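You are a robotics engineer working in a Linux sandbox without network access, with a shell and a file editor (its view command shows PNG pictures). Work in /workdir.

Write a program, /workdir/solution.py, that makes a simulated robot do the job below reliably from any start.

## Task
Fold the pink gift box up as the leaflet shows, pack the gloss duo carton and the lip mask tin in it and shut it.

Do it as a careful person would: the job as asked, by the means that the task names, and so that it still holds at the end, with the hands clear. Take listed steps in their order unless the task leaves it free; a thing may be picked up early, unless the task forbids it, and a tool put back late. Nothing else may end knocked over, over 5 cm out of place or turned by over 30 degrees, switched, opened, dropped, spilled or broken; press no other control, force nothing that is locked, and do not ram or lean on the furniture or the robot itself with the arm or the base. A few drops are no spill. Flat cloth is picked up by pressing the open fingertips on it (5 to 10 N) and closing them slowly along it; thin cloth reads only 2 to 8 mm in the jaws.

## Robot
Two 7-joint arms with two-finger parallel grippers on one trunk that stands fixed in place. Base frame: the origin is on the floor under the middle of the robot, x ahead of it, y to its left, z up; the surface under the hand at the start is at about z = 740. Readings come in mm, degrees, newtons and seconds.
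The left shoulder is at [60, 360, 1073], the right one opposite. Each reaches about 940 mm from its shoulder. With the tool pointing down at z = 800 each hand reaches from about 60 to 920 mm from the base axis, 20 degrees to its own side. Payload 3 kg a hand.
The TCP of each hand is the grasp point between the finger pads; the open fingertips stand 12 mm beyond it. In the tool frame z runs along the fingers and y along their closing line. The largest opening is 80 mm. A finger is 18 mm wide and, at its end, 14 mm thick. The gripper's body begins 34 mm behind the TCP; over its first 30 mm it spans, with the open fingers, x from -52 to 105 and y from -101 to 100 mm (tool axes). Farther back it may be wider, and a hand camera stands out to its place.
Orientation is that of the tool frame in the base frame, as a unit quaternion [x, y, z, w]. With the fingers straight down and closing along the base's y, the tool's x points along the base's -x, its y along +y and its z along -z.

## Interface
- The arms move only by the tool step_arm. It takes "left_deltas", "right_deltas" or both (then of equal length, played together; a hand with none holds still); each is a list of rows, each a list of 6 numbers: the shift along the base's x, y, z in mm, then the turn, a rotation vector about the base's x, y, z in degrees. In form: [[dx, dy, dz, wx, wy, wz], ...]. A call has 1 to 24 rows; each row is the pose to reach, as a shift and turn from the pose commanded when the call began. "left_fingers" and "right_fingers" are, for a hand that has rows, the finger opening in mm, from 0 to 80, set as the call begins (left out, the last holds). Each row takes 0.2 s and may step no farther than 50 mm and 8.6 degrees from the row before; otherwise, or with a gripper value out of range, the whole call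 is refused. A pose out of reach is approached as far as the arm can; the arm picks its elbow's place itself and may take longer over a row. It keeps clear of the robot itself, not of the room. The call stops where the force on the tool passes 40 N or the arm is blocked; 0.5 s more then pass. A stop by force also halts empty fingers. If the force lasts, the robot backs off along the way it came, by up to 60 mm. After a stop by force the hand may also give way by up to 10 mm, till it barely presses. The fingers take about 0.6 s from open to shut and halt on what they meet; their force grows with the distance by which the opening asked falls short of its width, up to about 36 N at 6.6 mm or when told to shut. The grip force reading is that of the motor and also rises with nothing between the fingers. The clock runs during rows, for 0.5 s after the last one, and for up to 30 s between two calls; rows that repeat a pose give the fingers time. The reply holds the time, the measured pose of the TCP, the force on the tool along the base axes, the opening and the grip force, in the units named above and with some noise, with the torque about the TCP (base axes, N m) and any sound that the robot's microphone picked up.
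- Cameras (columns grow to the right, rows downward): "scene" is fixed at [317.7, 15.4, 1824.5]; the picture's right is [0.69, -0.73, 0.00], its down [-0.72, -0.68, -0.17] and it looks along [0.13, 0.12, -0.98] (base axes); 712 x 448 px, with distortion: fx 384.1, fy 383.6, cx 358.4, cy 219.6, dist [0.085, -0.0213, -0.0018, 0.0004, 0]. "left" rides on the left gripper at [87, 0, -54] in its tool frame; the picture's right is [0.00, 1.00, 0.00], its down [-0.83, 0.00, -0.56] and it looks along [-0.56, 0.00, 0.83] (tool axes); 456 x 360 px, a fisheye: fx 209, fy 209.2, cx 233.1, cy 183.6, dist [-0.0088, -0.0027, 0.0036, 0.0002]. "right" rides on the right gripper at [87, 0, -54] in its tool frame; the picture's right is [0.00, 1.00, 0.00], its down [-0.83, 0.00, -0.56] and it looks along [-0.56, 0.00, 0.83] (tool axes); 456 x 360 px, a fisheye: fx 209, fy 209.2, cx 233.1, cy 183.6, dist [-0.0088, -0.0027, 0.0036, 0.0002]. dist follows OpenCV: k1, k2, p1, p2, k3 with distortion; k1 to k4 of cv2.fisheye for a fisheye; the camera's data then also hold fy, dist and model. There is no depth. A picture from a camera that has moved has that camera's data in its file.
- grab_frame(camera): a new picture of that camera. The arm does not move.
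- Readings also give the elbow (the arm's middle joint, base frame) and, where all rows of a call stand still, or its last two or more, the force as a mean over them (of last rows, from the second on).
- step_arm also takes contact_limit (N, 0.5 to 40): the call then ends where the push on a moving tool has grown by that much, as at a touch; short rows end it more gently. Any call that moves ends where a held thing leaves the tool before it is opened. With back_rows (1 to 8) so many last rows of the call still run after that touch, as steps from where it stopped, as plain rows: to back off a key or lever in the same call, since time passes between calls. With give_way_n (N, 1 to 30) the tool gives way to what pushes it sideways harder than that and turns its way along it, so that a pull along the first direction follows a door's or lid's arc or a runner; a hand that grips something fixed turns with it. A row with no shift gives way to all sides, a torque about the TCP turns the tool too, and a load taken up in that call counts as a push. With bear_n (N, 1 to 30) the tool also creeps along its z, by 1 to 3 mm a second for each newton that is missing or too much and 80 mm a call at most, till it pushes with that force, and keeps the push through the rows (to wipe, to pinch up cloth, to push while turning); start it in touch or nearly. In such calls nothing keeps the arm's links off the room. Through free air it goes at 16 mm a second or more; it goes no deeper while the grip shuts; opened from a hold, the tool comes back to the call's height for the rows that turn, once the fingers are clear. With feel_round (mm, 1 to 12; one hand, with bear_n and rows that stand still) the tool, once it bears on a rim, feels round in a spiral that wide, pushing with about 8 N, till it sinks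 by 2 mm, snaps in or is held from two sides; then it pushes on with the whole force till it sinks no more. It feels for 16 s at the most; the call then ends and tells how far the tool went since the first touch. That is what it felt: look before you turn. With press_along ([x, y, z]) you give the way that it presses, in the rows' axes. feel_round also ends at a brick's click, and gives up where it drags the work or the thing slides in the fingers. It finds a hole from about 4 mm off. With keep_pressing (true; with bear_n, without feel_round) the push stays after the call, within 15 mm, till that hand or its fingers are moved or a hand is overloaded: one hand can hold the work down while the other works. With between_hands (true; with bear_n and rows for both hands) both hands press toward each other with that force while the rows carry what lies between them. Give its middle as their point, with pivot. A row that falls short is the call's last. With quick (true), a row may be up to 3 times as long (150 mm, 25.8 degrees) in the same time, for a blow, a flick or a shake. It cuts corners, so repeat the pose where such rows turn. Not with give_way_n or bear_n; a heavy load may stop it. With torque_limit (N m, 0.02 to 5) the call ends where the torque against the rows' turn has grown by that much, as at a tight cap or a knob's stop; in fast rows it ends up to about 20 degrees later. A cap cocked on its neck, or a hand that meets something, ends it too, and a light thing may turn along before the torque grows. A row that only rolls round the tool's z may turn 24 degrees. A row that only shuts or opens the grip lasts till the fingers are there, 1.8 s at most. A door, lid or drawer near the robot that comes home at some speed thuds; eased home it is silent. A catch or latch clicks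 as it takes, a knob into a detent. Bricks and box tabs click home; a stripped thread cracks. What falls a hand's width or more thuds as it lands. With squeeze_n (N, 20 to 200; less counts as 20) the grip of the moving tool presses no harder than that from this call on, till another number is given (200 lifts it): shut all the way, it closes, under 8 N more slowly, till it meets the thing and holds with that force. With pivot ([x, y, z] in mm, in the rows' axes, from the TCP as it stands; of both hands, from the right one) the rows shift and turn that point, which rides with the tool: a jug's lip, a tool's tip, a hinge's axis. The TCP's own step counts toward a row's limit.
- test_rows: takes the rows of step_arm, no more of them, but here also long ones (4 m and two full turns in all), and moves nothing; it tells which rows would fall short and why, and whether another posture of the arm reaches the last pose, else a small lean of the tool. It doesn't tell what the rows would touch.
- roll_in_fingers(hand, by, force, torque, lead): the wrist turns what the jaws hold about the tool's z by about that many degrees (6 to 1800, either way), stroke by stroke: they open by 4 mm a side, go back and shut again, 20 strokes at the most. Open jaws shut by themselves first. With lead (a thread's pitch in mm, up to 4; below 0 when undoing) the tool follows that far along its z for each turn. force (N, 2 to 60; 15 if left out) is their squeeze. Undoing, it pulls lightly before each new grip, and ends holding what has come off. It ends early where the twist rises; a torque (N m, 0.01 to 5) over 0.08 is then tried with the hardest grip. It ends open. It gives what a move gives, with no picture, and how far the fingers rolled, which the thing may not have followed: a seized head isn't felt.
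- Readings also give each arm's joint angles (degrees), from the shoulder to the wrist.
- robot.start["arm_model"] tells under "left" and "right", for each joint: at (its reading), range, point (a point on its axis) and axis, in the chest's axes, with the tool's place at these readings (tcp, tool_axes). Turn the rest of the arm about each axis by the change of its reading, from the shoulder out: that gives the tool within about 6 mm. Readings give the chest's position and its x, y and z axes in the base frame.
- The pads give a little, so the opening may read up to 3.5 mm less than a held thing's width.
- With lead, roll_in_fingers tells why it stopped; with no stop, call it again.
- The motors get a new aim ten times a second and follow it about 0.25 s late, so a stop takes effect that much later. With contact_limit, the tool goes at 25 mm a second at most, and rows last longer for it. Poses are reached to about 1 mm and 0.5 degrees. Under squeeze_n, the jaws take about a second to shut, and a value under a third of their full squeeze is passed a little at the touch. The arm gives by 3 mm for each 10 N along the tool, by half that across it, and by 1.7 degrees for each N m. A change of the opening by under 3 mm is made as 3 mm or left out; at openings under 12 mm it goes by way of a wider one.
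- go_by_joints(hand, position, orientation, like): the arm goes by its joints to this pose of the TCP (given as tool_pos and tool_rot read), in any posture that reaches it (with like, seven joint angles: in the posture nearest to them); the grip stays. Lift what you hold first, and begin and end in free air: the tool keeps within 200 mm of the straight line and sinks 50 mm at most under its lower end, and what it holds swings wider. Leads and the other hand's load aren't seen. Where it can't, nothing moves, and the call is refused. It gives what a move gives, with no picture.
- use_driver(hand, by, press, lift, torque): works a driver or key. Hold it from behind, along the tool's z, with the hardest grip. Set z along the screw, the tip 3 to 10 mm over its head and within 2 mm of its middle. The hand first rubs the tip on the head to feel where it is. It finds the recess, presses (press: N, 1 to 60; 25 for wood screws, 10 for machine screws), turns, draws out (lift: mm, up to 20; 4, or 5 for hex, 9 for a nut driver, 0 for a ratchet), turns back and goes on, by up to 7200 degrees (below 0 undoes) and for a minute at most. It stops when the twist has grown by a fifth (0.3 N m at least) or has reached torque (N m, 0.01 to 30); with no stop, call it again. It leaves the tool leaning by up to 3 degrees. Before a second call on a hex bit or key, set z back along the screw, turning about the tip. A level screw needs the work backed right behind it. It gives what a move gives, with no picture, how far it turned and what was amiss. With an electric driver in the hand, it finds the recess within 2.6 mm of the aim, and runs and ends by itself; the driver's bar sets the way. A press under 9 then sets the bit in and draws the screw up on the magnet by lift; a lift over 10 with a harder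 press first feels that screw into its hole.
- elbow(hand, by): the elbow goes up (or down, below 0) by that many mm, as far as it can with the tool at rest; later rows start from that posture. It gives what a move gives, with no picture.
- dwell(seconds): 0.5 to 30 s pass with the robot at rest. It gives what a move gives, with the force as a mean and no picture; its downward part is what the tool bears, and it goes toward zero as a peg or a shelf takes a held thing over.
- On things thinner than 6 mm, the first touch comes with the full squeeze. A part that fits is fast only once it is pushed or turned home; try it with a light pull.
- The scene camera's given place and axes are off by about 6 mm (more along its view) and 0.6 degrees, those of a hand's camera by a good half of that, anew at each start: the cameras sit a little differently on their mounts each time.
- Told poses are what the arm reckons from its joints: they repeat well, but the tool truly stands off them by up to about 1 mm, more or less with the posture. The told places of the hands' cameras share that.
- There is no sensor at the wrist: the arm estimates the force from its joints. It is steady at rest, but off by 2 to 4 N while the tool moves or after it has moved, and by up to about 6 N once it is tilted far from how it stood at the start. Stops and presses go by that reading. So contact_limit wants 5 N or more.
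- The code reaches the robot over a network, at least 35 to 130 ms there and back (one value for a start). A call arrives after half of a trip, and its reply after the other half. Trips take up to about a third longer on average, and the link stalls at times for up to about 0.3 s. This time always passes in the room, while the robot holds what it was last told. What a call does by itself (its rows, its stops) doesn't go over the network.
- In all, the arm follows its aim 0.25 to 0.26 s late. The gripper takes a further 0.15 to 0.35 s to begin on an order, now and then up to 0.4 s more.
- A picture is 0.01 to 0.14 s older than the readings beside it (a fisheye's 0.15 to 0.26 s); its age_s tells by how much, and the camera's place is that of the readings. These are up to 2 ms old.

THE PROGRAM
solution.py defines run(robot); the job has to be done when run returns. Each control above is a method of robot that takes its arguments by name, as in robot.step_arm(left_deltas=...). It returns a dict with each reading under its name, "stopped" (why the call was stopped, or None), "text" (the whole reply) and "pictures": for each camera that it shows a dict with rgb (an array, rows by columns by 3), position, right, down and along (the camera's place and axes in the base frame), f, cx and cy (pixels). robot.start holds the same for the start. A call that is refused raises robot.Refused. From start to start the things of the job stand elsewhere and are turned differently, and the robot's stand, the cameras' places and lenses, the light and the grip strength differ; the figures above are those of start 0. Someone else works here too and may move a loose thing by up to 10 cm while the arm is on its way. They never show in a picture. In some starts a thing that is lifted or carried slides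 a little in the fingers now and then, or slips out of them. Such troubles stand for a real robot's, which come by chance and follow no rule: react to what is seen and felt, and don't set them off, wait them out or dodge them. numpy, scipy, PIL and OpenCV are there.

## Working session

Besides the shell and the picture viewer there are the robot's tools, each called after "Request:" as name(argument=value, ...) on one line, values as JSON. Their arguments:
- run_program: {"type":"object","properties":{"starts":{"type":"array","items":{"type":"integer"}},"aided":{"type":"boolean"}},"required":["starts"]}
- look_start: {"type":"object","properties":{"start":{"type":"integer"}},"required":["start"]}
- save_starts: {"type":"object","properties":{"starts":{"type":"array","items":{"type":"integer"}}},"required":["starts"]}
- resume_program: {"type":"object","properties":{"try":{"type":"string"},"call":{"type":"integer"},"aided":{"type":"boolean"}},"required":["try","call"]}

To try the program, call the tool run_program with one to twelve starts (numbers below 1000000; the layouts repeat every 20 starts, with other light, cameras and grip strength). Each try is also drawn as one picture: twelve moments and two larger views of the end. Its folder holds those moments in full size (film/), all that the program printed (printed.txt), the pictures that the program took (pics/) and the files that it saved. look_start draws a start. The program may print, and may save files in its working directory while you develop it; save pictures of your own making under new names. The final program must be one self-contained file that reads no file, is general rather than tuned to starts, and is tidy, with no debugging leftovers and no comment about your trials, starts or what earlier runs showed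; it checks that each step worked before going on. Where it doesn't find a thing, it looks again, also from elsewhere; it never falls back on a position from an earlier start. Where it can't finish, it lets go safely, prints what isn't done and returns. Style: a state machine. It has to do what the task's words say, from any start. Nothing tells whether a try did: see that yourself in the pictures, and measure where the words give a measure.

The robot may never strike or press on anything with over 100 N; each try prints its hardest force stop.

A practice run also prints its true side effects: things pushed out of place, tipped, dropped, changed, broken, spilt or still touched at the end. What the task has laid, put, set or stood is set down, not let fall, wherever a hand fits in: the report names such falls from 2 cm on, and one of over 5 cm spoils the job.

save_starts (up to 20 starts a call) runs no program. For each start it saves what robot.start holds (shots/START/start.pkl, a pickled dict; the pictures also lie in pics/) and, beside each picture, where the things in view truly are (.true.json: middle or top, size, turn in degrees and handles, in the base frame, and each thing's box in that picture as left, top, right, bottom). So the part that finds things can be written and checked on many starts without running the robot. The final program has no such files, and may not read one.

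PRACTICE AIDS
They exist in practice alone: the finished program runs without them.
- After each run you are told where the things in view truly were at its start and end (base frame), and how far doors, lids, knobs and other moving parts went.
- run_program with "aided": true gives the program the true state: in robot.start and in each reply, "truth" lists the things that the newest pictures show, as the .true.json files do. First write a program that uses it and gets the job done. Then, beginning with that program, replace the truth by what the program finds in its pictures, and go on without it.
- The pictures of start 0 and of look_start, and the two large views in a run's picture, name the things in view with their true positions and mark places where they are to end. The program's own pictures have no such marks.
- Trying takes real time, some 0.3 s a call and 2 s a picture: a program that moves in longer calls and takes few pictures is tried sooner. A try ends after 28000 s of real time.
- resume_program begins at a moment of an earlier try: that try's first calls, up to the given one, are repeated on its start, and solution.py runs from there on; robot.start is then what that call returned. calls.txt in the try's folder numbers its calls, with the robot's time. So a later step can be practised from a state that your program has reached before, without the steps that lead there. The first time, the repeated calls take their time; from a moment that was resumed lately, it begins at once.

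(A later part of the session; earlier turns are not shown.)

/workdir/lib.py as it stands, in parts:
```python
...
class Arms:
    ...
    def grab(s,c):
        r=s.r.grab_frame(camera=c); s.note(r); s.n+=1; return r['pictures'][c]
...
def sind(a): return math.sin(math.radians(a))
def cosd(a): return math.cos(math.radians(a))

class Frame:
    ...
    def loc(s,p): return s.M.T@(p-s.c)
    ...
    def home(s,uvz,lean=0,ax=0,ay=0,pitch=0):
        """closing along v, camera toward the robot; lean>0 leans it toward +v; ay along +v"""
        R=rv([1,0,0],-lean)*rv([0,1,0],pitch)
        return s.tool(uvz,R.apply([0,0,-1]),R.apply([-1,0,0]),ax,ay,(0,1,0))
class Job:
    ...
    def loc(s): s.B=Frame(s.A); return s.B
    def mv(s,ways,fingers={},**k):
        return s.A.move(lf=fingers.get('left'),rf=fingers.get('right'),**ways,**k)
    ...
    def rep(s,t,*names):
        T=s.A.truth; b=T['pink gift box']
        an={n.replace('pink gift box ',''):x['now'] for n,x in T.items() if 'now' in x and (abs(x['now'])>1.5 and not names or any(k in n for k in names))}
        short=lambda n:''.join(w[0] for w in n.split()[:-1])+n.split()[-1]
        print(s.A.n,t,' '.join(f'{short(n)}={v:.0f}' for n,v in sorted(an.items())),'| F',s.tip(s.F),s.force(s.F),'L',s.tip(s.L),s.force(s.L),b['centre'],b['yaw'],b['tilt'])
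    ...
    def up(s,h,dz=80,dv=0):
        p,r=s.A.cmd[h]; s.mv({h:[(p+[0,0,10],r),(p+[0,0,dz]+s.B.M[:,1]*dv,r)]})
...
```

```bash
cd /workdir && ls && cat lib.py && cat solution.py
```

```text
__pycache__
lib.py
mont.py
pics
runs
shots
solution.py
start0
tmp
vis.py
import numpy as np, math, pickle
from scipy.spatial.transform import Rotation as Rot, Slerp
np.set_printoptions(precision=1, suppress=True, linewidth=200)
def unit(v):
    v=np.asarray(v,float); return v/np.linalg.norm(v)
def frame(z,x):
    z=unit(z); x=np.asarray(x,float); x=unit(x-z*(x@z)); return Rot.from_matrix(np.c_[x,np.cross(z,x),z])
def rv(axis,deg): return Rot.from_rotvec(unit(axis)*math.radians(deg))
DOWN=frame([0,0,-1],[-1,0,0])
class Arms:
    def __init__(s,robot):
        s.r=robot; s.last=robot.start; s.cmd={}; s.sync()
        s.truth={}; s.n=0
        s.note(robot.start)
    def note(s,r):
        for t in r.get('truth',[]) or []:
            s.truth[t['name']]=t
    def pose(s,h):
        return np.array(s.last[h+'_tool_pos'],float),Rot.from_quat(s.last[h+'_tool_rot'])
    def sync(s,hs=('left','right')):
        for h in hs: s.cmd[h]=s.pose(h)
    def rows(s,start,way,step,turn):
        out=[];p0,r0=start
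        for p1,r1 in way:
            p1=np.asarray(p1,float)
            d=(r1*r0.inv()).as_rotvec()
            n=max(1,math.ceil(np.linalg.norm(p1-p0)/step),math.ceil(np.degrees(np.linalg.norm(d))/turn))
            for i in range(1,n+1): out.append((p0+(p1-p0)*i/n,Rot.from_rotvec(d*i/n)*r0))
            p0,r0=p1,r1
        return out
    def move(s,left=None,right=None,step=40,turn=7.5,lf=None,rf=None,hold=0,**kw):
        ways={h:(w if isinstance(w,list) else [w]) for h,w in (('left',left),('right',right)) if w is not None}
        if lf is not None and 'left' not in ways: ways['left']=[s.cmd['left']]
        if rf is not None and 'right' not in ways: ways['right']=[s.cmd['right']]
        rows={h:s.rows(s.cmd[h],w,step,turn) for h,w in ways.items()}
        n=max(len(r) for r in rows.values())+hold
        for r in rows.values(): r+= [r[-1]]*(n-len(r))
        for k in range(0,n,24):
            a=dict(kw)
            for h,r in rows.items():
                p0,r0=s.cmd[h]
                a[h+'_deltas']=[[float(x) for x in np.r_[p-p0,np.degrees((q*r0.inv()).as_rotvec())]] for p,q in r[k:k+24]]
            if k==0:
                if lf is not None: a['left_fingers']=lf
                if rf is not None: a['right_fingers']=rf
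            s.last=s.r.step_arm(**a); s.note(s.last); s.n+=1
            ex=[l for l in s.last['text'].split('\n') if not l.startswith(('clock','left_','right_','chest','left joints allow','right joints allow','stops so far'))]
            if ex: print('  #',s.n,ex)
            if s.last['stopped']:
                print('STOP',s.last['stopped']); s.sync(rows.keys()); break
            for h,r in rows.items(): s.cmd[h]=r[min(k+24,n)-1]
            if 'bear_n' in kw: s.sync(rows.keys())
            for h in rows:
                if np.linalg.norm(s.pose(h)[0]-s.cmd[h][0])>12: print('SHORT',h,s.pose(h)[0]-s.cmd[h][0]); s.sync([h])
        return s.last
    def show(s,tag=''):
        o=f"[{s.n}] {tag} t={s.last['clock']}"
        for h in ('left','right'):
            p,r=s.pose(h)
            o+=f" | {h[0]} p{p} e{p-s.cmd[h][0]} r{np.degrees((r*s.cmd[h][1].inv()).magnitude()):.1f} F{np.array(s.last[h+'_force'])} w{s.last[h+'_gripper_width']}"
        print(o)
    def grab(s,c):
        r=s.r.grab_frame(camera=c); s.note(r); s.n+=1; return r['pictures'][c]
    def angles(s):
        print('   ',{n.replace('pink gift box ',''):t['now'] for n,t in s.truth.items() if 'now' in t and abs(t['now'])>0.5}, s.truth['pink gift box']['centre'], s.truth['pink gift box']['yaw'], s.truth['pink gift box']['tilt'])
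def cam_pose(pos,along,camdown):
    """tool pose that puts the hand camera at pos looking along"""
    a=unit(along); d=np.asarray(camdown,float); d=unit(d-a*(d@a)); r=np.cross(d,a)
    ta=unit([-0.5624,0,0.8268]); tr=np.array([0,1.,0]); td=np.cross(ta,tr)
    R=Rot.from_matrix(np.c_[r,d,a]@np.c_[tr,td,ta].T)
    return np.asarray(pos,float)-R.apply([87,0,-54]),R

class Box:
    def __init__(s,A):
        t=A.truth['pink gift box']; s.c=np.array(t['centre'][:2]+[740.]); s.R=rv([0,0,1],t['yaw']+180)
    def p(s,u,v,z): return s.c+s.R.apply([u,v,z])
    def tip(s,uvz,z=(0,0,-1),x=(-1,0,0),at=(0,0,12)):
        R=s.R*frame(z,x); return s.p(*uvz)-R.apply(at),R
def sind(a): return math.sin(math.radians(a))
def cosd(a): return math.cos(math.radians(a))

class Frame:
    """box frame: u away from the robot, v toward the front wall"""
    def __init__(s,A):
        t=A.truth['pink gift box']; s.c=np.array(t['centre'][:2]+[740.])
        a=math.radians(t['yaw']+180); v=np.array([-math.sin(a),math.cos(a),0]); s.m=1 if v[1]>0 else -1
        s.M=np.c_[np.array([v[1],-v[0],0])*s.m,v,[0,0,1]]
        s.F,s.L=('left','right') if s.m>0 else ('right','left')
    def p(s,*uvz): return s.c+s.M@np.array(uvz,float)
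    def loc(s,p): return s.M.T@(p-s.c)
    def tool(s,uvz,z,x,ax=0,ay=0,side=(1,0,0),az=12):
        z=unit(z); x=np.asarray(x,float); x=unit(x-z*(x@z)); y=np.cross(z,x); y*=np.sign(y@np.asarray(side,float))
        return s.p(*(np.array(uvz,float)-ax*x-ay*y-az*z)),frame(s.M@z,s.M@x)
    def std(s,h,uvz,lean=35,roll=0,ax=-9,ay=0):
        """hand leaning to its own end of the blank, camera on top; roll>0 leans it toward +u; ay along +u"""
        e=1 if h==s.F else -1; R=rv([0,1,0],roll)
        return s.tool(uvz,R.apply([0,-e*sind(lean),-cosd(lean)]),R.apply([0,-e*cosd(lean),sind(lean)]),ax,ay)
    def home(s,uvz,lean=0,ax=0,ay=0,pitch=0):
        """closing along v, camera toward the robot; lean>0 leans it toward +v; ay along +v"""
        R=rv([1,0,0],-lean)*rv([0,1,0],pitch)
        return s.tool(uvz,R.apply([0,0,-1]),R.apply([-1,0,0]),ax,ay,(0,1,0))
class Job:
    def __init__(s,robot):
        s.r=robot; s.A=Arms(robot); s.B=Frame(s.A); s.F,s.L=s.B.F,s.B.L
    def loc(s): s.B=Frame(s.A); return s.B
    def mv(s,ways,fingers={},**k):
        return s.A.move(lf=fingers.get('left'),rf=fingers.get('right'),**ways,**k)
    def force(s,h): return s.B.M.T@np.array(s.A.last[h+'_force'])
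    def tip(s,h):
        p,r=s.A.pose(h); return s.B.loc(p+r.apply([0,0,12]))
    def rep(s,t,*names):
        T=s.A.truth; b=T['pink gift box']
        an={n.replace('pink gift box ',''):x['now'] for n,x in T.items() if 'now' in x and (abs(x['now'])>1.5 and not names or any(k in n for k in names))}
        short=lambda n:''.join(w[0] for w in n.split()[:-1])+n.split()[-1]
        print(s.A.n,t,' '.join(f'{short(n)}={v:.0f}' for n,v in sorted(an.items())),'| F',s.tip(s.F),s.force(s.F),'L',s.tip(s.L),s.force(s.L),b['centre'],b['yaw'],b['tilt'])
    def hold(s,h,u,v,n=18,lean=42,w=60,z0=3.3):
        B=s.B
        s.mv({h:B.std(h,(u,v,70),lean)},{h:w}); s.mv({h:B.std(h,(u,v,z0+4),lean)})
        f0=s.force(h)[2]; z=z0-n/6
        for i in range(5):
            s.mv({h:B.std(h,(u,v,z),lean)},step=3,hold=1); f=s.force(h)[2]-f0
            if f>n-2.5: break
            z-=max(0.7,(n-f)/5)
    def up(s,h,dz=80,dv=0):
        p,r=s.A.cmd[h]; s.mv({h:[(p+[0,0,10],r),(p+[0,0,dz]+s.B.M[:,1]*dv,r)]})
    def squeeze(s,v,hinge,length):
        B=s.B; F,L=s.F,s.L; edge=hinge+length
        def both(W,**k):
            s.mv({h:[B.std(h,(e*u,v+e*dv,z),35,e*roll,ay=e*40) for u,z,roll,dv in W] for h,e in ((F,1),(L,-1))},**k)
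        both([(edge+13,100,3,60)],fingers={F:80,L:80})
        both([(edge+9,8,3,10)]); both([(edge+5,-1,3,10)],step=2,hold=1)
        both([(edge-7,-1.5,3,10)],step=1.5,hold=1); s.rep('push')
        both([(edge-9,4,-2,10)],step=1.5); 
        both([(hinge-11+length*cosd(a),length*sind(a),-2,10) for a in range(10,45,5)],step=5,hold=1); s.rep('arc')
        both([(edge+4,length*sind(40),0,10),(edge+10,70,0,40)],step=10); s.rep('off')
    def fold_side(s,h,e,v,hinge,length,top=146,w=60):
        B=s.B; P=lambda u,z,roll=12:B.std(h,(e*u,v,z),35,e*roll,ay=e*w/2)
        s.mv({h:[P(hinge+length+10,75)]},{h:w}); s.mv({h:P(hinge+length+8,5)})
        W=[]
        for a in range(20,91,10):
            z=min(max(5,length*sind(a)-10),length-11)
            W.append(P(hinge+length*cosd(a)-(length*sind(a)-z)*np.tan(np.radians(min(12,90-a)))-2+4*sind(a),z))
        s.mv({h:W},step=5,hold=1); s.rep('90')
        r=length-11
        W=[P(hinge+r*cosd(a)+2*sind(a),r*sind(a)+2-2*cosd(a)) for a in np.linspace(100,top,6)]
        s.mv({h:W},step=8); s.dwell(4); s.rep('top')
        s.mv({h:W[::-1]+[P(hinge+10,r),P(hinge+22,r),P(hinge+22,75)]},step=8); s.rep('off')
    def fold_ear(s,h,e,end,r=38,top=165):
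        B=s.B
        def P(a,z=30,off=16):
            return B.std(h,(e*(90-r*sind(a)+off*cosd(a)),end*(78.5+r*cosd(a)+off*sind(a)),z),30,ax=0)
        s.mv({h:P(0,90,30)},{h:0}); s.mv({h:P(0,30,30)})
        s.mv({h:[P(a) for a in range(0,91,10)]},step=10,hold=1); s.rep('ear90')
        W=[P(a) for a in np.linspace(100,top,6)]
        s.mv({h:W},step=10); s.dwell(4); s.rep('top')
        s.mv({h:W[::-1]+[P(90),P(80),P(70),P(70,90)]},step=15); s.rep('off')

    def dwell(s,t):
        s.A.last=s.r.dwell(seconds=t); s.A.note(s.A.last); s.A.n+=1
    def press(s,h,P,n):
        s.mv({h:P(7)}); f0=s.force(h)[2]; z=3.3-n/4.5
        for i in range(5):
            s.mv({h:P(z)},step=3,hold=1); f=s.force(h)[2]-f0
            if f>n-2.5: break
            z-=max(0.7,(n-f)/4)
    def lift_end(s,h,e,u,hinge,length,n,w=40,top=50):
        B=s.B; edge=hinge+length
        P=lambda v,z,lean:B.home((u,e*v,z),e*lean,ay=e*w/2)
        s.mv({h:P(edge+10,80,5)},{h:w}); s.mv({h:P(edge+8,8,5)}); s.mv({h:P(edge+5,-1,5)},step=2,hold=1); s.rep('at')
        d=n/2.0
        s.mv({h:P(edge-d*0.7,-1,5)},step=1.5,hold=1); s.rep('push')
        s.mv({h:P(edge-d*0.9,3,1)},step=1.5,hold=1); s.rep('up')
        s.mv({h:[P(hinge-d+length*cosd(a),length*sind(a),max(1,a/3)) for a in range(10,top+1,5)]},step=5,hold=5); s.rep('arc')
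        s.mv({h:[P(edge+4,length*sind(top-10),top/3),P(edge+15,80,10)]},step=10); s.rep('off')
    def raise_front(s):
        B=s.B; F=s.F; lean=40
        P=lambda v,z:B.std(F,(0,v,z),lean,ax=9)
        s.mv({F:P(200,90)},{F:0}); s.mv({F:P(190,14)})
        W=[]
        for a in range(0,91,6):
            b=21+0.35*a; d=max(90-lean,a+b)
            v=81.5+45*cosd(a)+7*cosd(a+0.7*b)+44*cosd(a+b); z=45*sind(a)+7*sind(a+0.7*b)+44*sind(a+b)
            W.append(P(v-13*cosd(d)+1.5*sind(d),max(13,z-13*sind(d))))
        for k in range(0,16,4):
            s.mv({F:W[k:k+4]},step=8,hold=1); s.rep('front','wall')
        s.dwell(3)
        s.mv({F:W[::-1][:9]+[P(175,75)]},step=12); s.rep('off','wall')
    def fold_end(s,h,e,u,hinge,length,top=150,w=60,lean=15,names=()):
        B=s.B; P=lambda v,z:B.home((u,e*v,z),e*lean,ay=e*w/2)
        s.mv({h:[P(hinge+length+10,75)]},{h:w}); s.mv({h:P(hinge+length+8,5)})
        W=[]
        for a in range(20,91,10):
            z=min(max(5,length*sind(a)-10),length-11)
            W.append(P(hinge+length*cosd(a)-(length*sind(a)-z)*np.tan(np.radians(min(lean,90-a)))-2+4*sind(a),z))
        s.mv({h:W[:4]},step=5,hold=1); s.rep('50',*names)
        s.mv({h:W[4:]},step=5,hold=1); s.rep('90',*names)
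        r=length-11
        W=[P(hinge+r*cosd(a)+2*sind(a),r*sind(a)+2-2*cosd(a)) for a in np.linspace(100,top,6)]
        s.mv({h:W[:3]},step=8,hold=1); s.rep('120',*names)
        s.mv({h:W[3:]},step=8); s.dwell(4); s.rep('top',*names)
        s.mv({h:W[::-1]+[P(hinge+10,r),P(hinge+25,r)]},step=8); s.rep('off',*names)
import sys, os
sys.path.insert(0,'/workdir')
from lib import *
def run(robot):
    J=Job(robot); F,L=J.F,J.L
    J.A.grab('scene'); J.A.grab(F); B=J.loc()
    N=('wall','front ear',' side')
    J.mv({F:B.home((0,200,100),10)})
    J.hold(L,0,-122,n=24); J.rep('hold')
    J.lift_end(F,1,0,130,48,14,top=55)
    J.fold_end(F,1,0,129,50,top=150,names=N)
    w=80; J.A.grab(F)
    P=lambda v,z,lean=25:B.home((0,v,z),lean,ay=w/2)
    J.mv({F:P(160,40)},{F:w}); J.mv({F:P(145,5)}); J.rep('at',*N)
    J.mv({F:P(128,5)},step=2,hold=1); J.rep('push',*N)
    for a in range(10,100,10):
        d=max(0,7-a/12)
        z=min(46*sind(a)+5*cosd(a)-a/9,36)
        J.mv({F:P(81.5+max(0,50*cosd(a)-(a/9)*0.4)+3*sind(a)-d,z)},step=4,hold=1); J.rep(f'a{a}',*N)
    J.A.grab(F)
    w=40
    J.mv({F:P(85,36)},{F:w},hold=3); J.rep('w40',*N)
    for z,lean in ((36,15),(36,5),(34,0),(28,0),(22,0),(18,0)):
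        J.mv({F:P(85,z,lean)},step=4,turn=4,hold=1); J.rep(f'z{z}',*N)
    J.A.grab(F)
    for w in (34,28,22,16,10,4):
        J.mv({F:P(85,18,0)},{F:w},hold=4); J.rep(f'w{w} {J.A.last[F+"_gripper_width"]}',*N)
    J.A.grab(F)
    J.mv({},{F:40},hold=4); J.up(F); J.rep('end'); J.A.grab(F); J.A.grab(L)
```

```bash
cd /workdir && ls runs && ls runs/025_start0 runs/025_start0/film && cat runs/025_start0/printed.txt | tail -60; cat mont.py vis.py
```

```text
002_start12
003_start0
004_start0
005_start0
006_start0
007_start0
008_start0
009_start0
010_start0
011_start0
012_start0
013_start0
014_start0
015_start0
016_start0
017_start0
018_start0
019_start0
020_start0
021_start0
022_start0
023_start0
024_start0
025_start0
runs/025_start0:
calls.txt
film
film.png
pics
printed.txt
solution.py

runs/025_start0/film:
00_0s.png
01_18s.png
02_30s.png
03_47s.png
04_65s.png
05_85s.png
06_101s.png
07_119s.png
08_140s.png
09_165s.png
10_188s.png
11_219s.png
9 hold lbear=89 lfear=88 lside=75 rbear=89 rfear=89 rside=75 | F [ -0.4 199.6 100.2] [-0.8  0.   1.3] L [   0.5 -115.2    8.6] [-6.1 -2.8 23.1] [547.0, 74.0, 741.0] -180.0 0
12 at lbear=89 lfear=88 lside=75 rbear=89 rfear=89 rside=75 | F [ -0.3 163.4   2.9] [-3.1  0.9  8.2] L [   0.6 -115.1    8.6] [-5.4 -2.7 22.8] [547.0, 74.0, 741.0] -180.0 0
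13 push lbear=89 lfear=88 lside=75 rbear=89 rfear=89 rside=75 | F [  0.  155.3   2.9] [-0.3  7.3  6.4] L [   0.7 -115.1    8.6] [-5.4 -2.7 22.8] [547.0, 74.0, 741.0] -180.0 0
14 up lbear=89 lfear=88 lside=75 rbear=89 rfear=89 rside=75 | F [  0.4 154.8   3.4] [-0.4  7.4  1.1] L [   0.9 -115.4    8.6] [-3.4 -1.3 22.8] [548.0, 74.0, 741.0] -180.0 0
15 arc iwall=17 lbear=89 lfear=88 lside=75 rbear=89 rfear=89 rside=75 wtop=40 | F [  0.6 134.1  47.8] [0.5 7.7 5.9] L [   1.5 -116.5    8.6] [-2.2 -3.7 23. ] [548.0, 72.0, 741.0] -180.0 0
16 off iwall=4 lbear=89 lfear=88 lside=75 rbear=89 rfear=89 rside=75 wtop=16 | F [ -0.5 172.6  83.5] [0.1 1.1 1.2] L [   1.5 -116.5    8.6] [-1.8 -3.5 22.3] [548.0, 72.0, 741.0] -180.0 0
19 50 bwall=-0 fwall=4 iwall=10 lfear=88 lside=75 rfear=89 rside=75 wtop=29 | F [ -0.3 131.8  37.2] [0.6 4.  2.3] L [   1.6 -116.4    8.6] [-2.  -3.5 23. ] [548.0, 72.0, 741.0] -180.0 0
20 90 bwall=-0 fwall=8 iwall=15 lfear=88 lside=75 rfear=89 rside=75 wtop=58 | F [ -0.2 103.4  47.4] [-0.6  5.   3. ] L [   1.6 -116.4    8.6] [-1.8 -3.4 22.9] [548.0, 72.0, 741.0] -180.0 0
21 120 bwall=-0 fwall=8 iwall=14 lfear=88 lside=75 rfear=89 rside=75 wtop=95 | F [ 0.  82.9 45.6] [1.1 3.5 2.7] L [   1.6 -116.4    8.6] [-1.8 -3.3 22.9] [548.0, 72.0, 741.0] -180.0 0
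23 top bwall=-0 fwall=4 iwall=12 lfear=89 lside=75 rfear=89 rside=75 wtop=133 | F [-0.1 68.  32.1] [1.4 2.5 2.4] L [   1.7 -116.4    8.6] [-1.7 -3.3 22.8] [548.0, 72.0, 741.0] -180.0 0
24 off bwall=-0 fwall=1 iwall=6 lfear=88 lside=75 rfear=89 rside=75 wtop=76 | F [ -0.4 125.   47. ] [ 0.5 -0.6  0.3] L [   1.7 -116.4    8.6] [-1.7 -3.5 22.7] [548.0, 72.0, 741.0] -180.0 0
  # 27 ['stopped in row 1 (left hand): the force on the tool passed its limit at 40 N (the readings are from after the stop); the commanded pose is now the measured one']
STOP stopped in row 1 (left hand): the force on the tool passed its limit at 40 N (the readings are from after the stop); the commanded pose is now the measured one
27 at bwall=-0 fwall=1 iwall=6 lfear=88 lside=75 rfear=89 rside=75 wtop=76 | F [ -0.6 109.4  23.1] [ 1.4 -0.1  1.7] L [   2.  -116.8    9.1] [ 0.5 -1.5  1.6] [548.0, 72.0, 742.0] -180.0 0
28 push bwall=-0 fwall=1 iwall=6 lfear=88 lside=75 rfear=89 rside=75 wtop=76 | F [-0.5 91.1 22.7] [-1.2  2.3  4.5] L [   1.6 -116.5    9.1] [ 1.2 -0.5  0.3] [548.0, 73.0, 741.0] -180.0 0
29 a10 bwall=1 fwall=1 iwall=6 lfear=88 lside=75 rfear=89 rside=75 wtop=76 | F [-0.4 88.1 28.3] [0.6 0.6 2.1] L [   1.8 -116.7    9.1] [ 0.8 -1.6 -0.1] [548.0, 70.0, 743.0] 180.0 1
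30 a20 bwall=2 fwall=1 iwall=6 lfear=88 lside=75 rfear=89 rside=75 wtop=76 | F [-0.8 86.4 35.1] [1.  1.  2.2] L [   1.6 -116.7    9.1] [ 0.5 -1.3 -0.4] [548.0, 68.0, 744.0] 180.0 2
31 a30 bwall=3 fwall=2 iwall=6 lfear=88 lside=75 rfear=89 rside=75 wtop=80 | F [-0.  83.8 40.4] [0.5 1.2 1.6] L [   1.6 -116.8    9.3] [ 0.2 -1.6  0.4] [548.0, 66.0, 746.0] 180.0 3
32 a40 bwall=4 fwall=3 iwall=6 lfear=88 lside=75 rfear=89 rside=75 wtop=83 | F [ 0.1 80.5 45.6] [1.5 3.5 1.1] L [   1.6 -116.8    9.4] [ 0.4 -1.7  0.5] [549.0, 64.0, 748.0] 180.0 4
33 a50 bwall=5 fwall=4 iwall=6 lfear=88 lside=75 rfear=89 rside=75 wtop=86 | F [ 0.3 74.4 50.1] [2.  3.7 0.7] L [   1.6 -116.8    9.4] [ 1.  -1.3  0.2] [549.0, 59.0, 750.0] 180.0 6
34 a60 bwall=6 fwall=4 iwall=6 lfear=88 lside=75 rfear=89 rside=75 wtop=87 | F [ 0.5 67.9 52.8] [1.7 3.3 1.3] L [   1.6 -116.7    9.4] [ 0.8 -1.8  0. ] [549.0, 53.0, 751.0] 179.0 6
35 a70 bwall=6 fwall=4 iwall=6 lfear=88 lside=75 rfear=89 rside=75 wtop=88 | F [-0.  60.3 52.9] [1.5 2.7 1.1] L [   1.6 -116.8    9.3] [ 1.  -1.4  0.7] [548.0, 46.0, 751.0] 179.0 6
36 a80 bwall=6 fwall=4 iwall=6 lfear=88 lside=74 rfear=89 rside=73 wtop=89 | F [-0.7 52.7 52.9] [0.5 2.9 1.9] L [   1.6 -116.7    9.3] [ 0.9 -2.1  0.8] [548.0, 38.0, 751.0] 180.0 6
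37 a90 bwall=6 fwall=4 iwall=6 lfear=88 lside=72 rfear=89 rside=72 wtop=88 | F [-0.1 48.4 53.1] [0.6 2.  1. ] L [   1.6 -116.8    9.3] [ 0.9 -2.1  0.8] [548.0, 34.0, 751.0] 179.0 7
39 w40 bwall=0 fwall=3 iwall=6 lfear=88 lside=72 rfear=89 rside=72 wtop=88 | F [-0.5 66.2 44.1] [0.3 0.  1.4] L [   1.5 -116.7    9.1] [ 0.1 -1.7  0.7] [548.0, 34.0, 742.0] 179.0 0
40 z36 bwall=0 fwall=2 iwall=6 lfear=88 lside=72 rfear=89 rside=72 wtop=88 | F [-0.3 65.3 41.3] [-0.2  1.5  0.1] L [   1.6 -116.7    9.1] [ 0.3 -1.7  0.5] [548.0, 34.0, 742.0] 179.0 0
41 z36 bwall=0 fwall=2 iwall=6 lfear=88 lside=71 rfear=89 rside=72 wtop=88 | F [-0.3 64.5 37.9] [ 0.7  1.4 -1. ] L [   1.6 -116.7    9.1] [-0.2 -2.4  0.8] [548.0, 34.0, 742.0] 179.0 0
42 z34 bwall=0 fwall=1 iwall=6 lfear=88 lside=71 rfear=89 rside=72 wtop=87 | F [-0.3 64.5 34. ] [-0.8  1.3  0.6] L [   1.6 -116.6    9. ] [-0.2 -2.2 -0.1] [548.0, 33.0, 741.0] 180.0 0
43 z28 bwall=0 fwall=-0 iwall=6 lfear=88 lside=71 rfear=89 rside=72 wtop=90 | F [ 0.2 64.3 28.1] [-0.4  1.5  1.6] L [   1.6 -116.6    9. ] [ 0.  -2.3 -0.1] [548.0, 33.0, 741.0] 180.0 0
44 z22 bwall=0 fwall=-0 iwall=6 lfear=88 lside=71 rfear=89 rside=72 wtop=91 | F [ 0.  64.5 22.2] [-0.6  1.1  1.5] L [   1.7 -116.7    9. ] [ 0.2 -2.3 -0.2] [548.0, 32.0, 741.0] 180.0 0
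45 z18 bwall=0 fwall=-0 iwall=6 lfear=88 lside=71 rfear=89 rside=72 wtop=92 | F [ 0.  64.8 18.1] [-0.5  1.   1.5] L [   1.7 -116.7    9. ] [ 0.4 -2.4 -0.1] [548.0, 32.0, 741.0] 180.0 0
47 w34 34.3 bwall=0 fwall=0 iwall=6 lfear=88 lside=71 rfear=89 rside=72 wtop=90 | F [-0.2 67.9 18.2] [-1.1  0.6  0.5] L [   1.7 -116.8    9.1] [ 0.6 -2.8  0.1] [548.0, 32.0, 741.0] 180.0 0
48 w28 28.6 bwall=0 fwall=0 iwall=7 lfear=88 lside=71 rfear=89 rside=72 wtop=92 | F [-0.1 70.2 18.2] [0.1 0.7 0.2] L [   1.7 -116.8    9.1] [ 0.9 -2.8  0. ] [548.0, 32.0, 741.0] 180.0 0
49 w22 21.8 bwall=0 fwall=0 iwall=6 lfear=88 lside=71 rfear=89 rside=72 wtop=92 | F [-0.2 73.4 17.9] [-0.1  1.   0. ] L [   1.7 -116.8    9.1] [ 1.5 -3.  -0.5] [548.0, 32.0, 741.0] 180.0 0
50 w16 16.1 bwall=0 fwall=1 iwall=6 lfear=88 lside=71 rfear=89 rside=72 wtop=90 | F [ 0.1 76.8 18.3] [0.2 2.  0.4] L [   1.6 -116.7    9.1] [ 1.5 -2.7 -0.2] [548.0, 32.0, 741.0] 180.0 0
51 w10 10.3 bwall=0 fwall=1 iwall=6 lfear=88 lside=71 rfear=89 rside=72 wtop=89 | F [-0.1 79.8 18.2] [0.  2.4 1.4] L [   1.7 -116.8    9.1] [ 1.6 -3.  -0.4] [548.0, 32.0, 741.0] 180.0 0
52 w4 4.8 bwall=0 fwall=1 iwall=6 lfear=88 lside=71 rfear=89 rside=72 wtop=89 | F [-0.2 82.4 18.2] [-0.5  3.2  1.4] L [   1.6 -116.8    9.1] [ 1.6 -3.  -0.3] [548.0, 32.0, 741.0] 180.0 0
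55 end iwall=6 lbear=97 lfear=88 lside=71 rbear=89 rfear=89 rside=72 wtop=76 | F [-0.6 82.2 97.8] [ 0.3 -0.6  1. ] L [   1.5 -116.6    9.1] [ 1.5 -1.7 -0.7] [548.0, 32.0, 742.0] 180.0 0
import sys,cv2,numpy as np
def mont(files,out,cols=3,scale=1.0,rot=False):
    ims=[]
    for f in files:
        im=cv2.imread(f)
        if rot: im=im[::-1,::-1]
        im=cv2.resize(im,None,fx=scale,fy=scale,interpolation=cv2.INTER_CUBIC if scale>1 else cv2.INTER_AREA)
        cv2.putText(im,f.split('/')[-1][:-4],(5,18),0,0.55,(0,255,255),1)
        ims.append(im)
    h=max(i.shape[0] for i in ims); w=max(i.shape[1] for i in ims)
    ims=[cv2.copyMakeBorder(i,0,h-i.shape[0],0,w-i.shape[1],cv2.BORDER_CONSTANT) for i in ims]
    while len(ims)%cols: ims.append(np.zeros_like(ims[0]))
    cv2.imwrite(out,np.vstack([np.hstack(ims[j:j+cols]) for j in range(0,len(ims),cols)]))
if __name__=='__main__':
    out,cols,scale,rot=sys.argv[1:5]
    mont(sys.argv[5:],out,int(cols),float(scale),rot=='1')
import numpy as np, cv2, json, glob
def load(path):
    c=json.load(open(path[:-4]+'.json')); c={k:(np.array(v) if isinstance(v,list) else v) for k,v in c.items()}
    c['rgb']=cv2.imread(path)[:,:,::-1].copy(); return c
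def project(c,P):
    d=np.asarray(P,float)-c['position']
    x,y,z=d@c['right'],d@c['down'],d@c['along']
    k=c.get('dist',np.zeros(5))
    if c.get('model')=='fisheye':
        r=np.hypot(x,y)+1e-9; t=np.arctan2(r,z); t2=t*t
        s=t*(1+t2*(k[0]+t2*(k[1]+t2*(k[2]+t2*k[3]))))/r
        a,b=x*s,y*s; ok=t<1.05
    else:
        ok=z>1; z=np.maximum(z,1); a,b=x/z,y/z; r2=a*a+b*b; ok&=r2<1.6
        s=1+r2*(k[0]+r2*(k[1]+r2*k[4]))
        a,b=a*s+2*k[2]*a*b+k[3]*(r2+2*a*a), b*s+k[2]*(r2+2*b*b)+2*k[3]*a*b
    u,v=c['f']*a+c['cx'],c.get('fy',c['f'])*b+c['cy']
    h,w=c['rgb'].shape[:2]
    return np.stack([u,v],-1),ok&(u>=0)&(u<=w-1)&(v>=0)&(v<=h-1)
def sample(c,P,img=None):
    uv,ok=project(c,P); uv=uv.astype(np.float32)
    o=cv2.remap(c['rgb'] if img is None else img,uv[...,0],uv[...,1],cv2.INTER_CUBIC); o[~ok]=0
    return o
```

View /workdir/runs/025_start0/film.png

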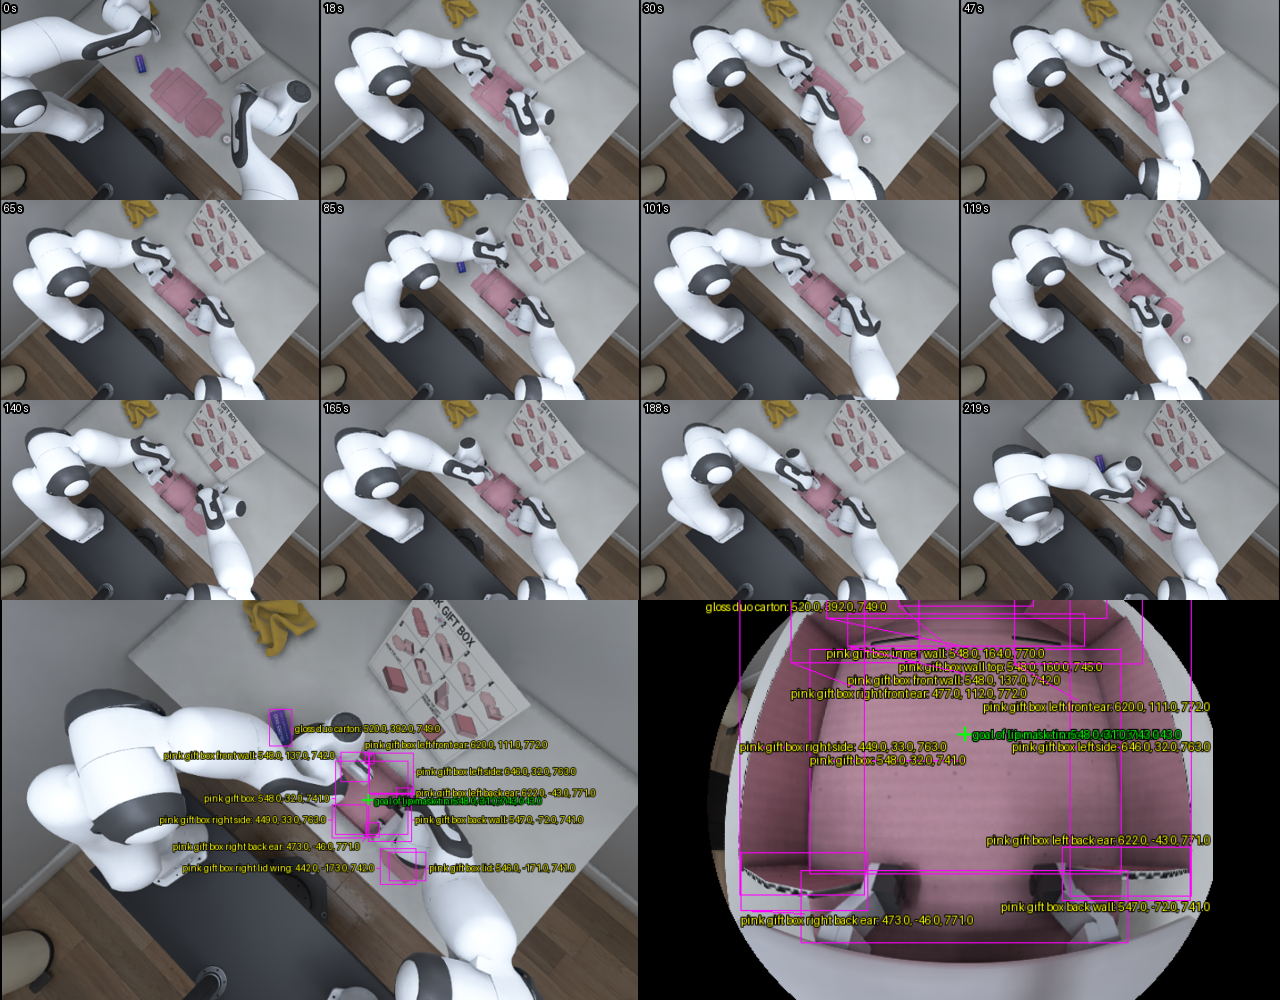

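```bash
cd /workdir && cat runs/025_start0/calls.txt | head -40; ls runs/025_start0/pics; ls start0/pics; tail -20 runs/023_start0/calls.txt | cut -c1-200
```

```text
1 3.3 s step_arm
2 4.7 s step_arm
3 6.5 s step_arm
4 9.1 s step_arm
5 10.3 s step_arm
6 12.5 s step_arm
7 14.9 s step_arm
8 15.0 s grab_frame
9 16.4 s step_arm
10 17.8 s step_arm
11 18.8 s step_arm
12 20.2 s step_arm
13 21.3 s step_arm
14 22.3 s step_arm
15 23.3 s step_arm
16 24.9 s step_arm
17 25.9 s step_arm
18 30.1 s step_arm
19 31.9 s step_arm
20 36.5 s dwell
21 40.1 s step_arm
22 42.0 s step_arm
23 43.0 s step_arm
24 47.2 s step_arm
25 49.0 s step_arm
26 53.6 s dwell
27 57.3 s step_arm
28 59.4 s step_arm
29 60.6 s step_arm
30 60.7 s grab_frame
31 61.6 s step_arm
32 63.3 s step_arm
33 64.7 s step_arm
34 65.8 s step_arm
35 66.8 s step_arm
36 67.8 s step_arm
37 69.2 s step_arm
38 70.2 s step_arm
39 73.2 s step_arm
40 75.0 s step_arm
094_right.json
094_right.png
095_scene.json
095_scene.png
096_left.json
096_left.png
123_left.json
123_left.png
137_left.json
137_left.png
146_left.json
146_left.png
154_left.json
154_left.png
157_left.json
157_left.png
158_right.json
158_right.png
000_left.json
000_left.png
000_right.json
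000_right.png
000_scene.json
000_scene.png
69 139.1 s step_arm
70 139.2 s grab_frame
71 139.3 s grab_frame
72 139.5 s grab_frame
73 142.8 s step_arm
74 144.0 s step_arm
75 145.6 s step_arm
76 146.8 s step_arm
77 147.8 s step_arm
78 148.8 s step_arm
79 149.8 s step_arm
80 151.2 s step_arm
81 152.3 s step_arm
82 154.1 s step_arm
83 156.3 s step_arm
84 157.8 s step_arm
85 161.6 s step_arm
86 164.1 s step_arm
87 164.2 s grab_frame
88 164.3 s grab_frame
```

View /workdir/start0/pics/000_scene.png

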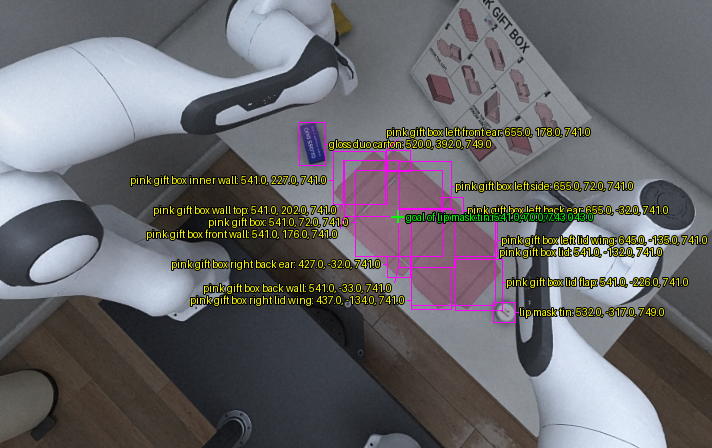

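```bash
cd /workdir && sed -n 66,130p runs/025_start0/calls.txt | tr '\n' ';'; python mont.py tmp/m.png 3 1 0 runs/025_start0/pics/{123,137}_left.png runs/025_start0/pics/158_right.png
```

```text
66 130.1 s step_arm;67 134.7 s dwell;68 137.9 s step_arm;69 139.1 s step_arm;70 139.2 s grab_frame;71 139.3 s grab_frame;72 139.5 s grab_frame;73 139.6 s grab_frame;74 139.7 s grab_frame;75 142.9 s step_arm;76 144.1 s step_arm;77 145.1 s step_arm;78 146.5 s step_arm;79 147.7 s step_arm;80 148.8 s step_arm;81 149.8 s step_arm;82 151.1 s step_arm;83 152.1 s step_arm;84 153.9 s step_arm;85 156.1 s step_arm;86 157.5 s step_arm;87 161.3 s step_arm;88 163.8 s step_arm;89 165.1 s step_arm;90 166.1 s step_arm;91 168.7 s step_arm;92 171.1 s step_arm;93 172.5 s step_arm;94 173.7 s step_arm;95 178.3 s dwell;96 180.9 s step_arm;97 181.0 s grab_frame;98 182.2 s step_arm;99 183.3 s step_arm;100 185.9 s step_arm;101 187.2 s step_arm;102 188.4 s step_arm;103 189.6 s step_arm;104 190.8 s step_arm;105 192.0 s step_arm;106 193.2 s step_arm;107 194.4 s step_arm;108 195.6 s step_arm;109 196.8 s step_arm;110 196.9 s grab_frame;111 198.4 s step_arm;112 199.8 s step_arm;113 201.2 s step_arm;114 202.4 s step_arm;115 203.6 s step_arm;116 204.8 s step_arm;117 205.8 s step_arm;118 205.9 s grab_frame;119 207.6 s step_arm;120 209.2 s step_arm;121 210.8 s step_arm;122 212.4 s step_arm;123 214.0 s step_arm;124 215.6 s step_arm;125 215.7 s grab_frame;126 217.7 s step_arm;127 218.9 s step_arm;128 219.0 s grab_frame;129 219.1 s grab_frame;
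```

View /workdir/tmp/m.png

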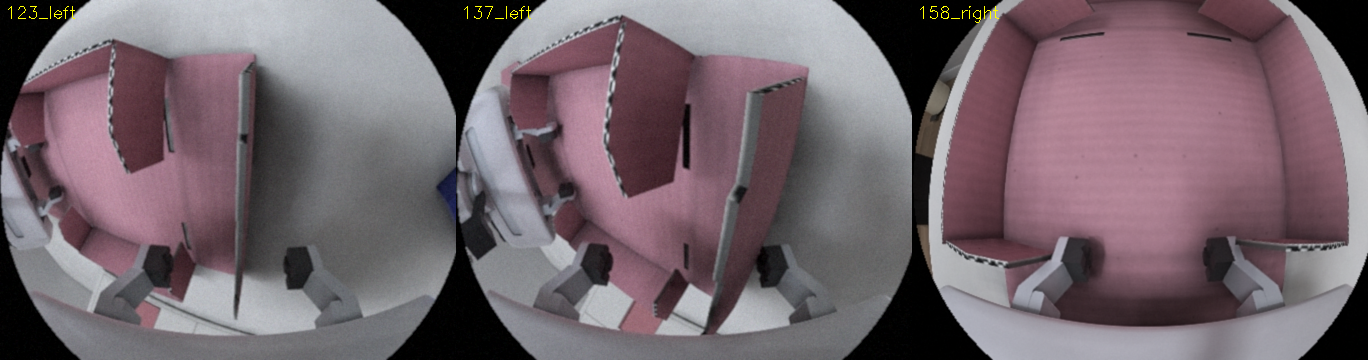

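```bash
cd /workdir && cat > solution.py <<'E'
import sys, os
sys.path.insert(0,'/workdir')
from lib import *
def run(robot):
    J=Job(robot); F,L=J.F,J.L
    J.A.grab('scene'); J.A.grab(F); B=J.loc()
    N=('wall','front ear',' side')
    w=80
    P=lambda v,z,lean=25:B.home((0,v,z),lean,ay=w/2)
    J.mv({F:P(160,40)},{F:w}); J.mv({F:P(145,12)},step=15); J.mv({F:P(140,7)},step=3,hold=1); J.rep('at',*N)
    J.mv({F:P(125,7)},step=2,hold=1); J.rep('push',*N)
    for a in range(10,100,10):
        d=max(0,7-a/12)
        z=min(46*sind(a)+6*cosd(a)-a/9,36)
        J.mv({F:P(81.5+max(0,50*cosd(a)-(a/9)*0.4)+3*sind(a)-d,z)},step=4,hold=1); J.rep(f'a{a}',*N)
    J.A.grab(F)
    w=40
    J.mv({F:P(85,36)},{F:w},hold=3); J.rep('w40',*N)
    for z,lean in ((36,15),(36,5),(34,0),(28,0),(22,0),(18,0)):
        J.mv({F:P(85,z,lean)},step=4,turn=4,hold=1); J.rep(f'z{z}',*N)
    J.A.grab(F)
    for w in (34,28,22,16,10,4):
        J.mv({F:P(85,18,0)},{F:w},hold=4); J.rep(f'w{w} {J.A.last[F+"_gripper_width"]}',*N)
    J.A.grab(F)
    J.mv({},{F:40},hold=4); J.up(F); J.rep('end'); J.A.grab(F); J.A.grab(L)
E
```

```text
(no output)
```

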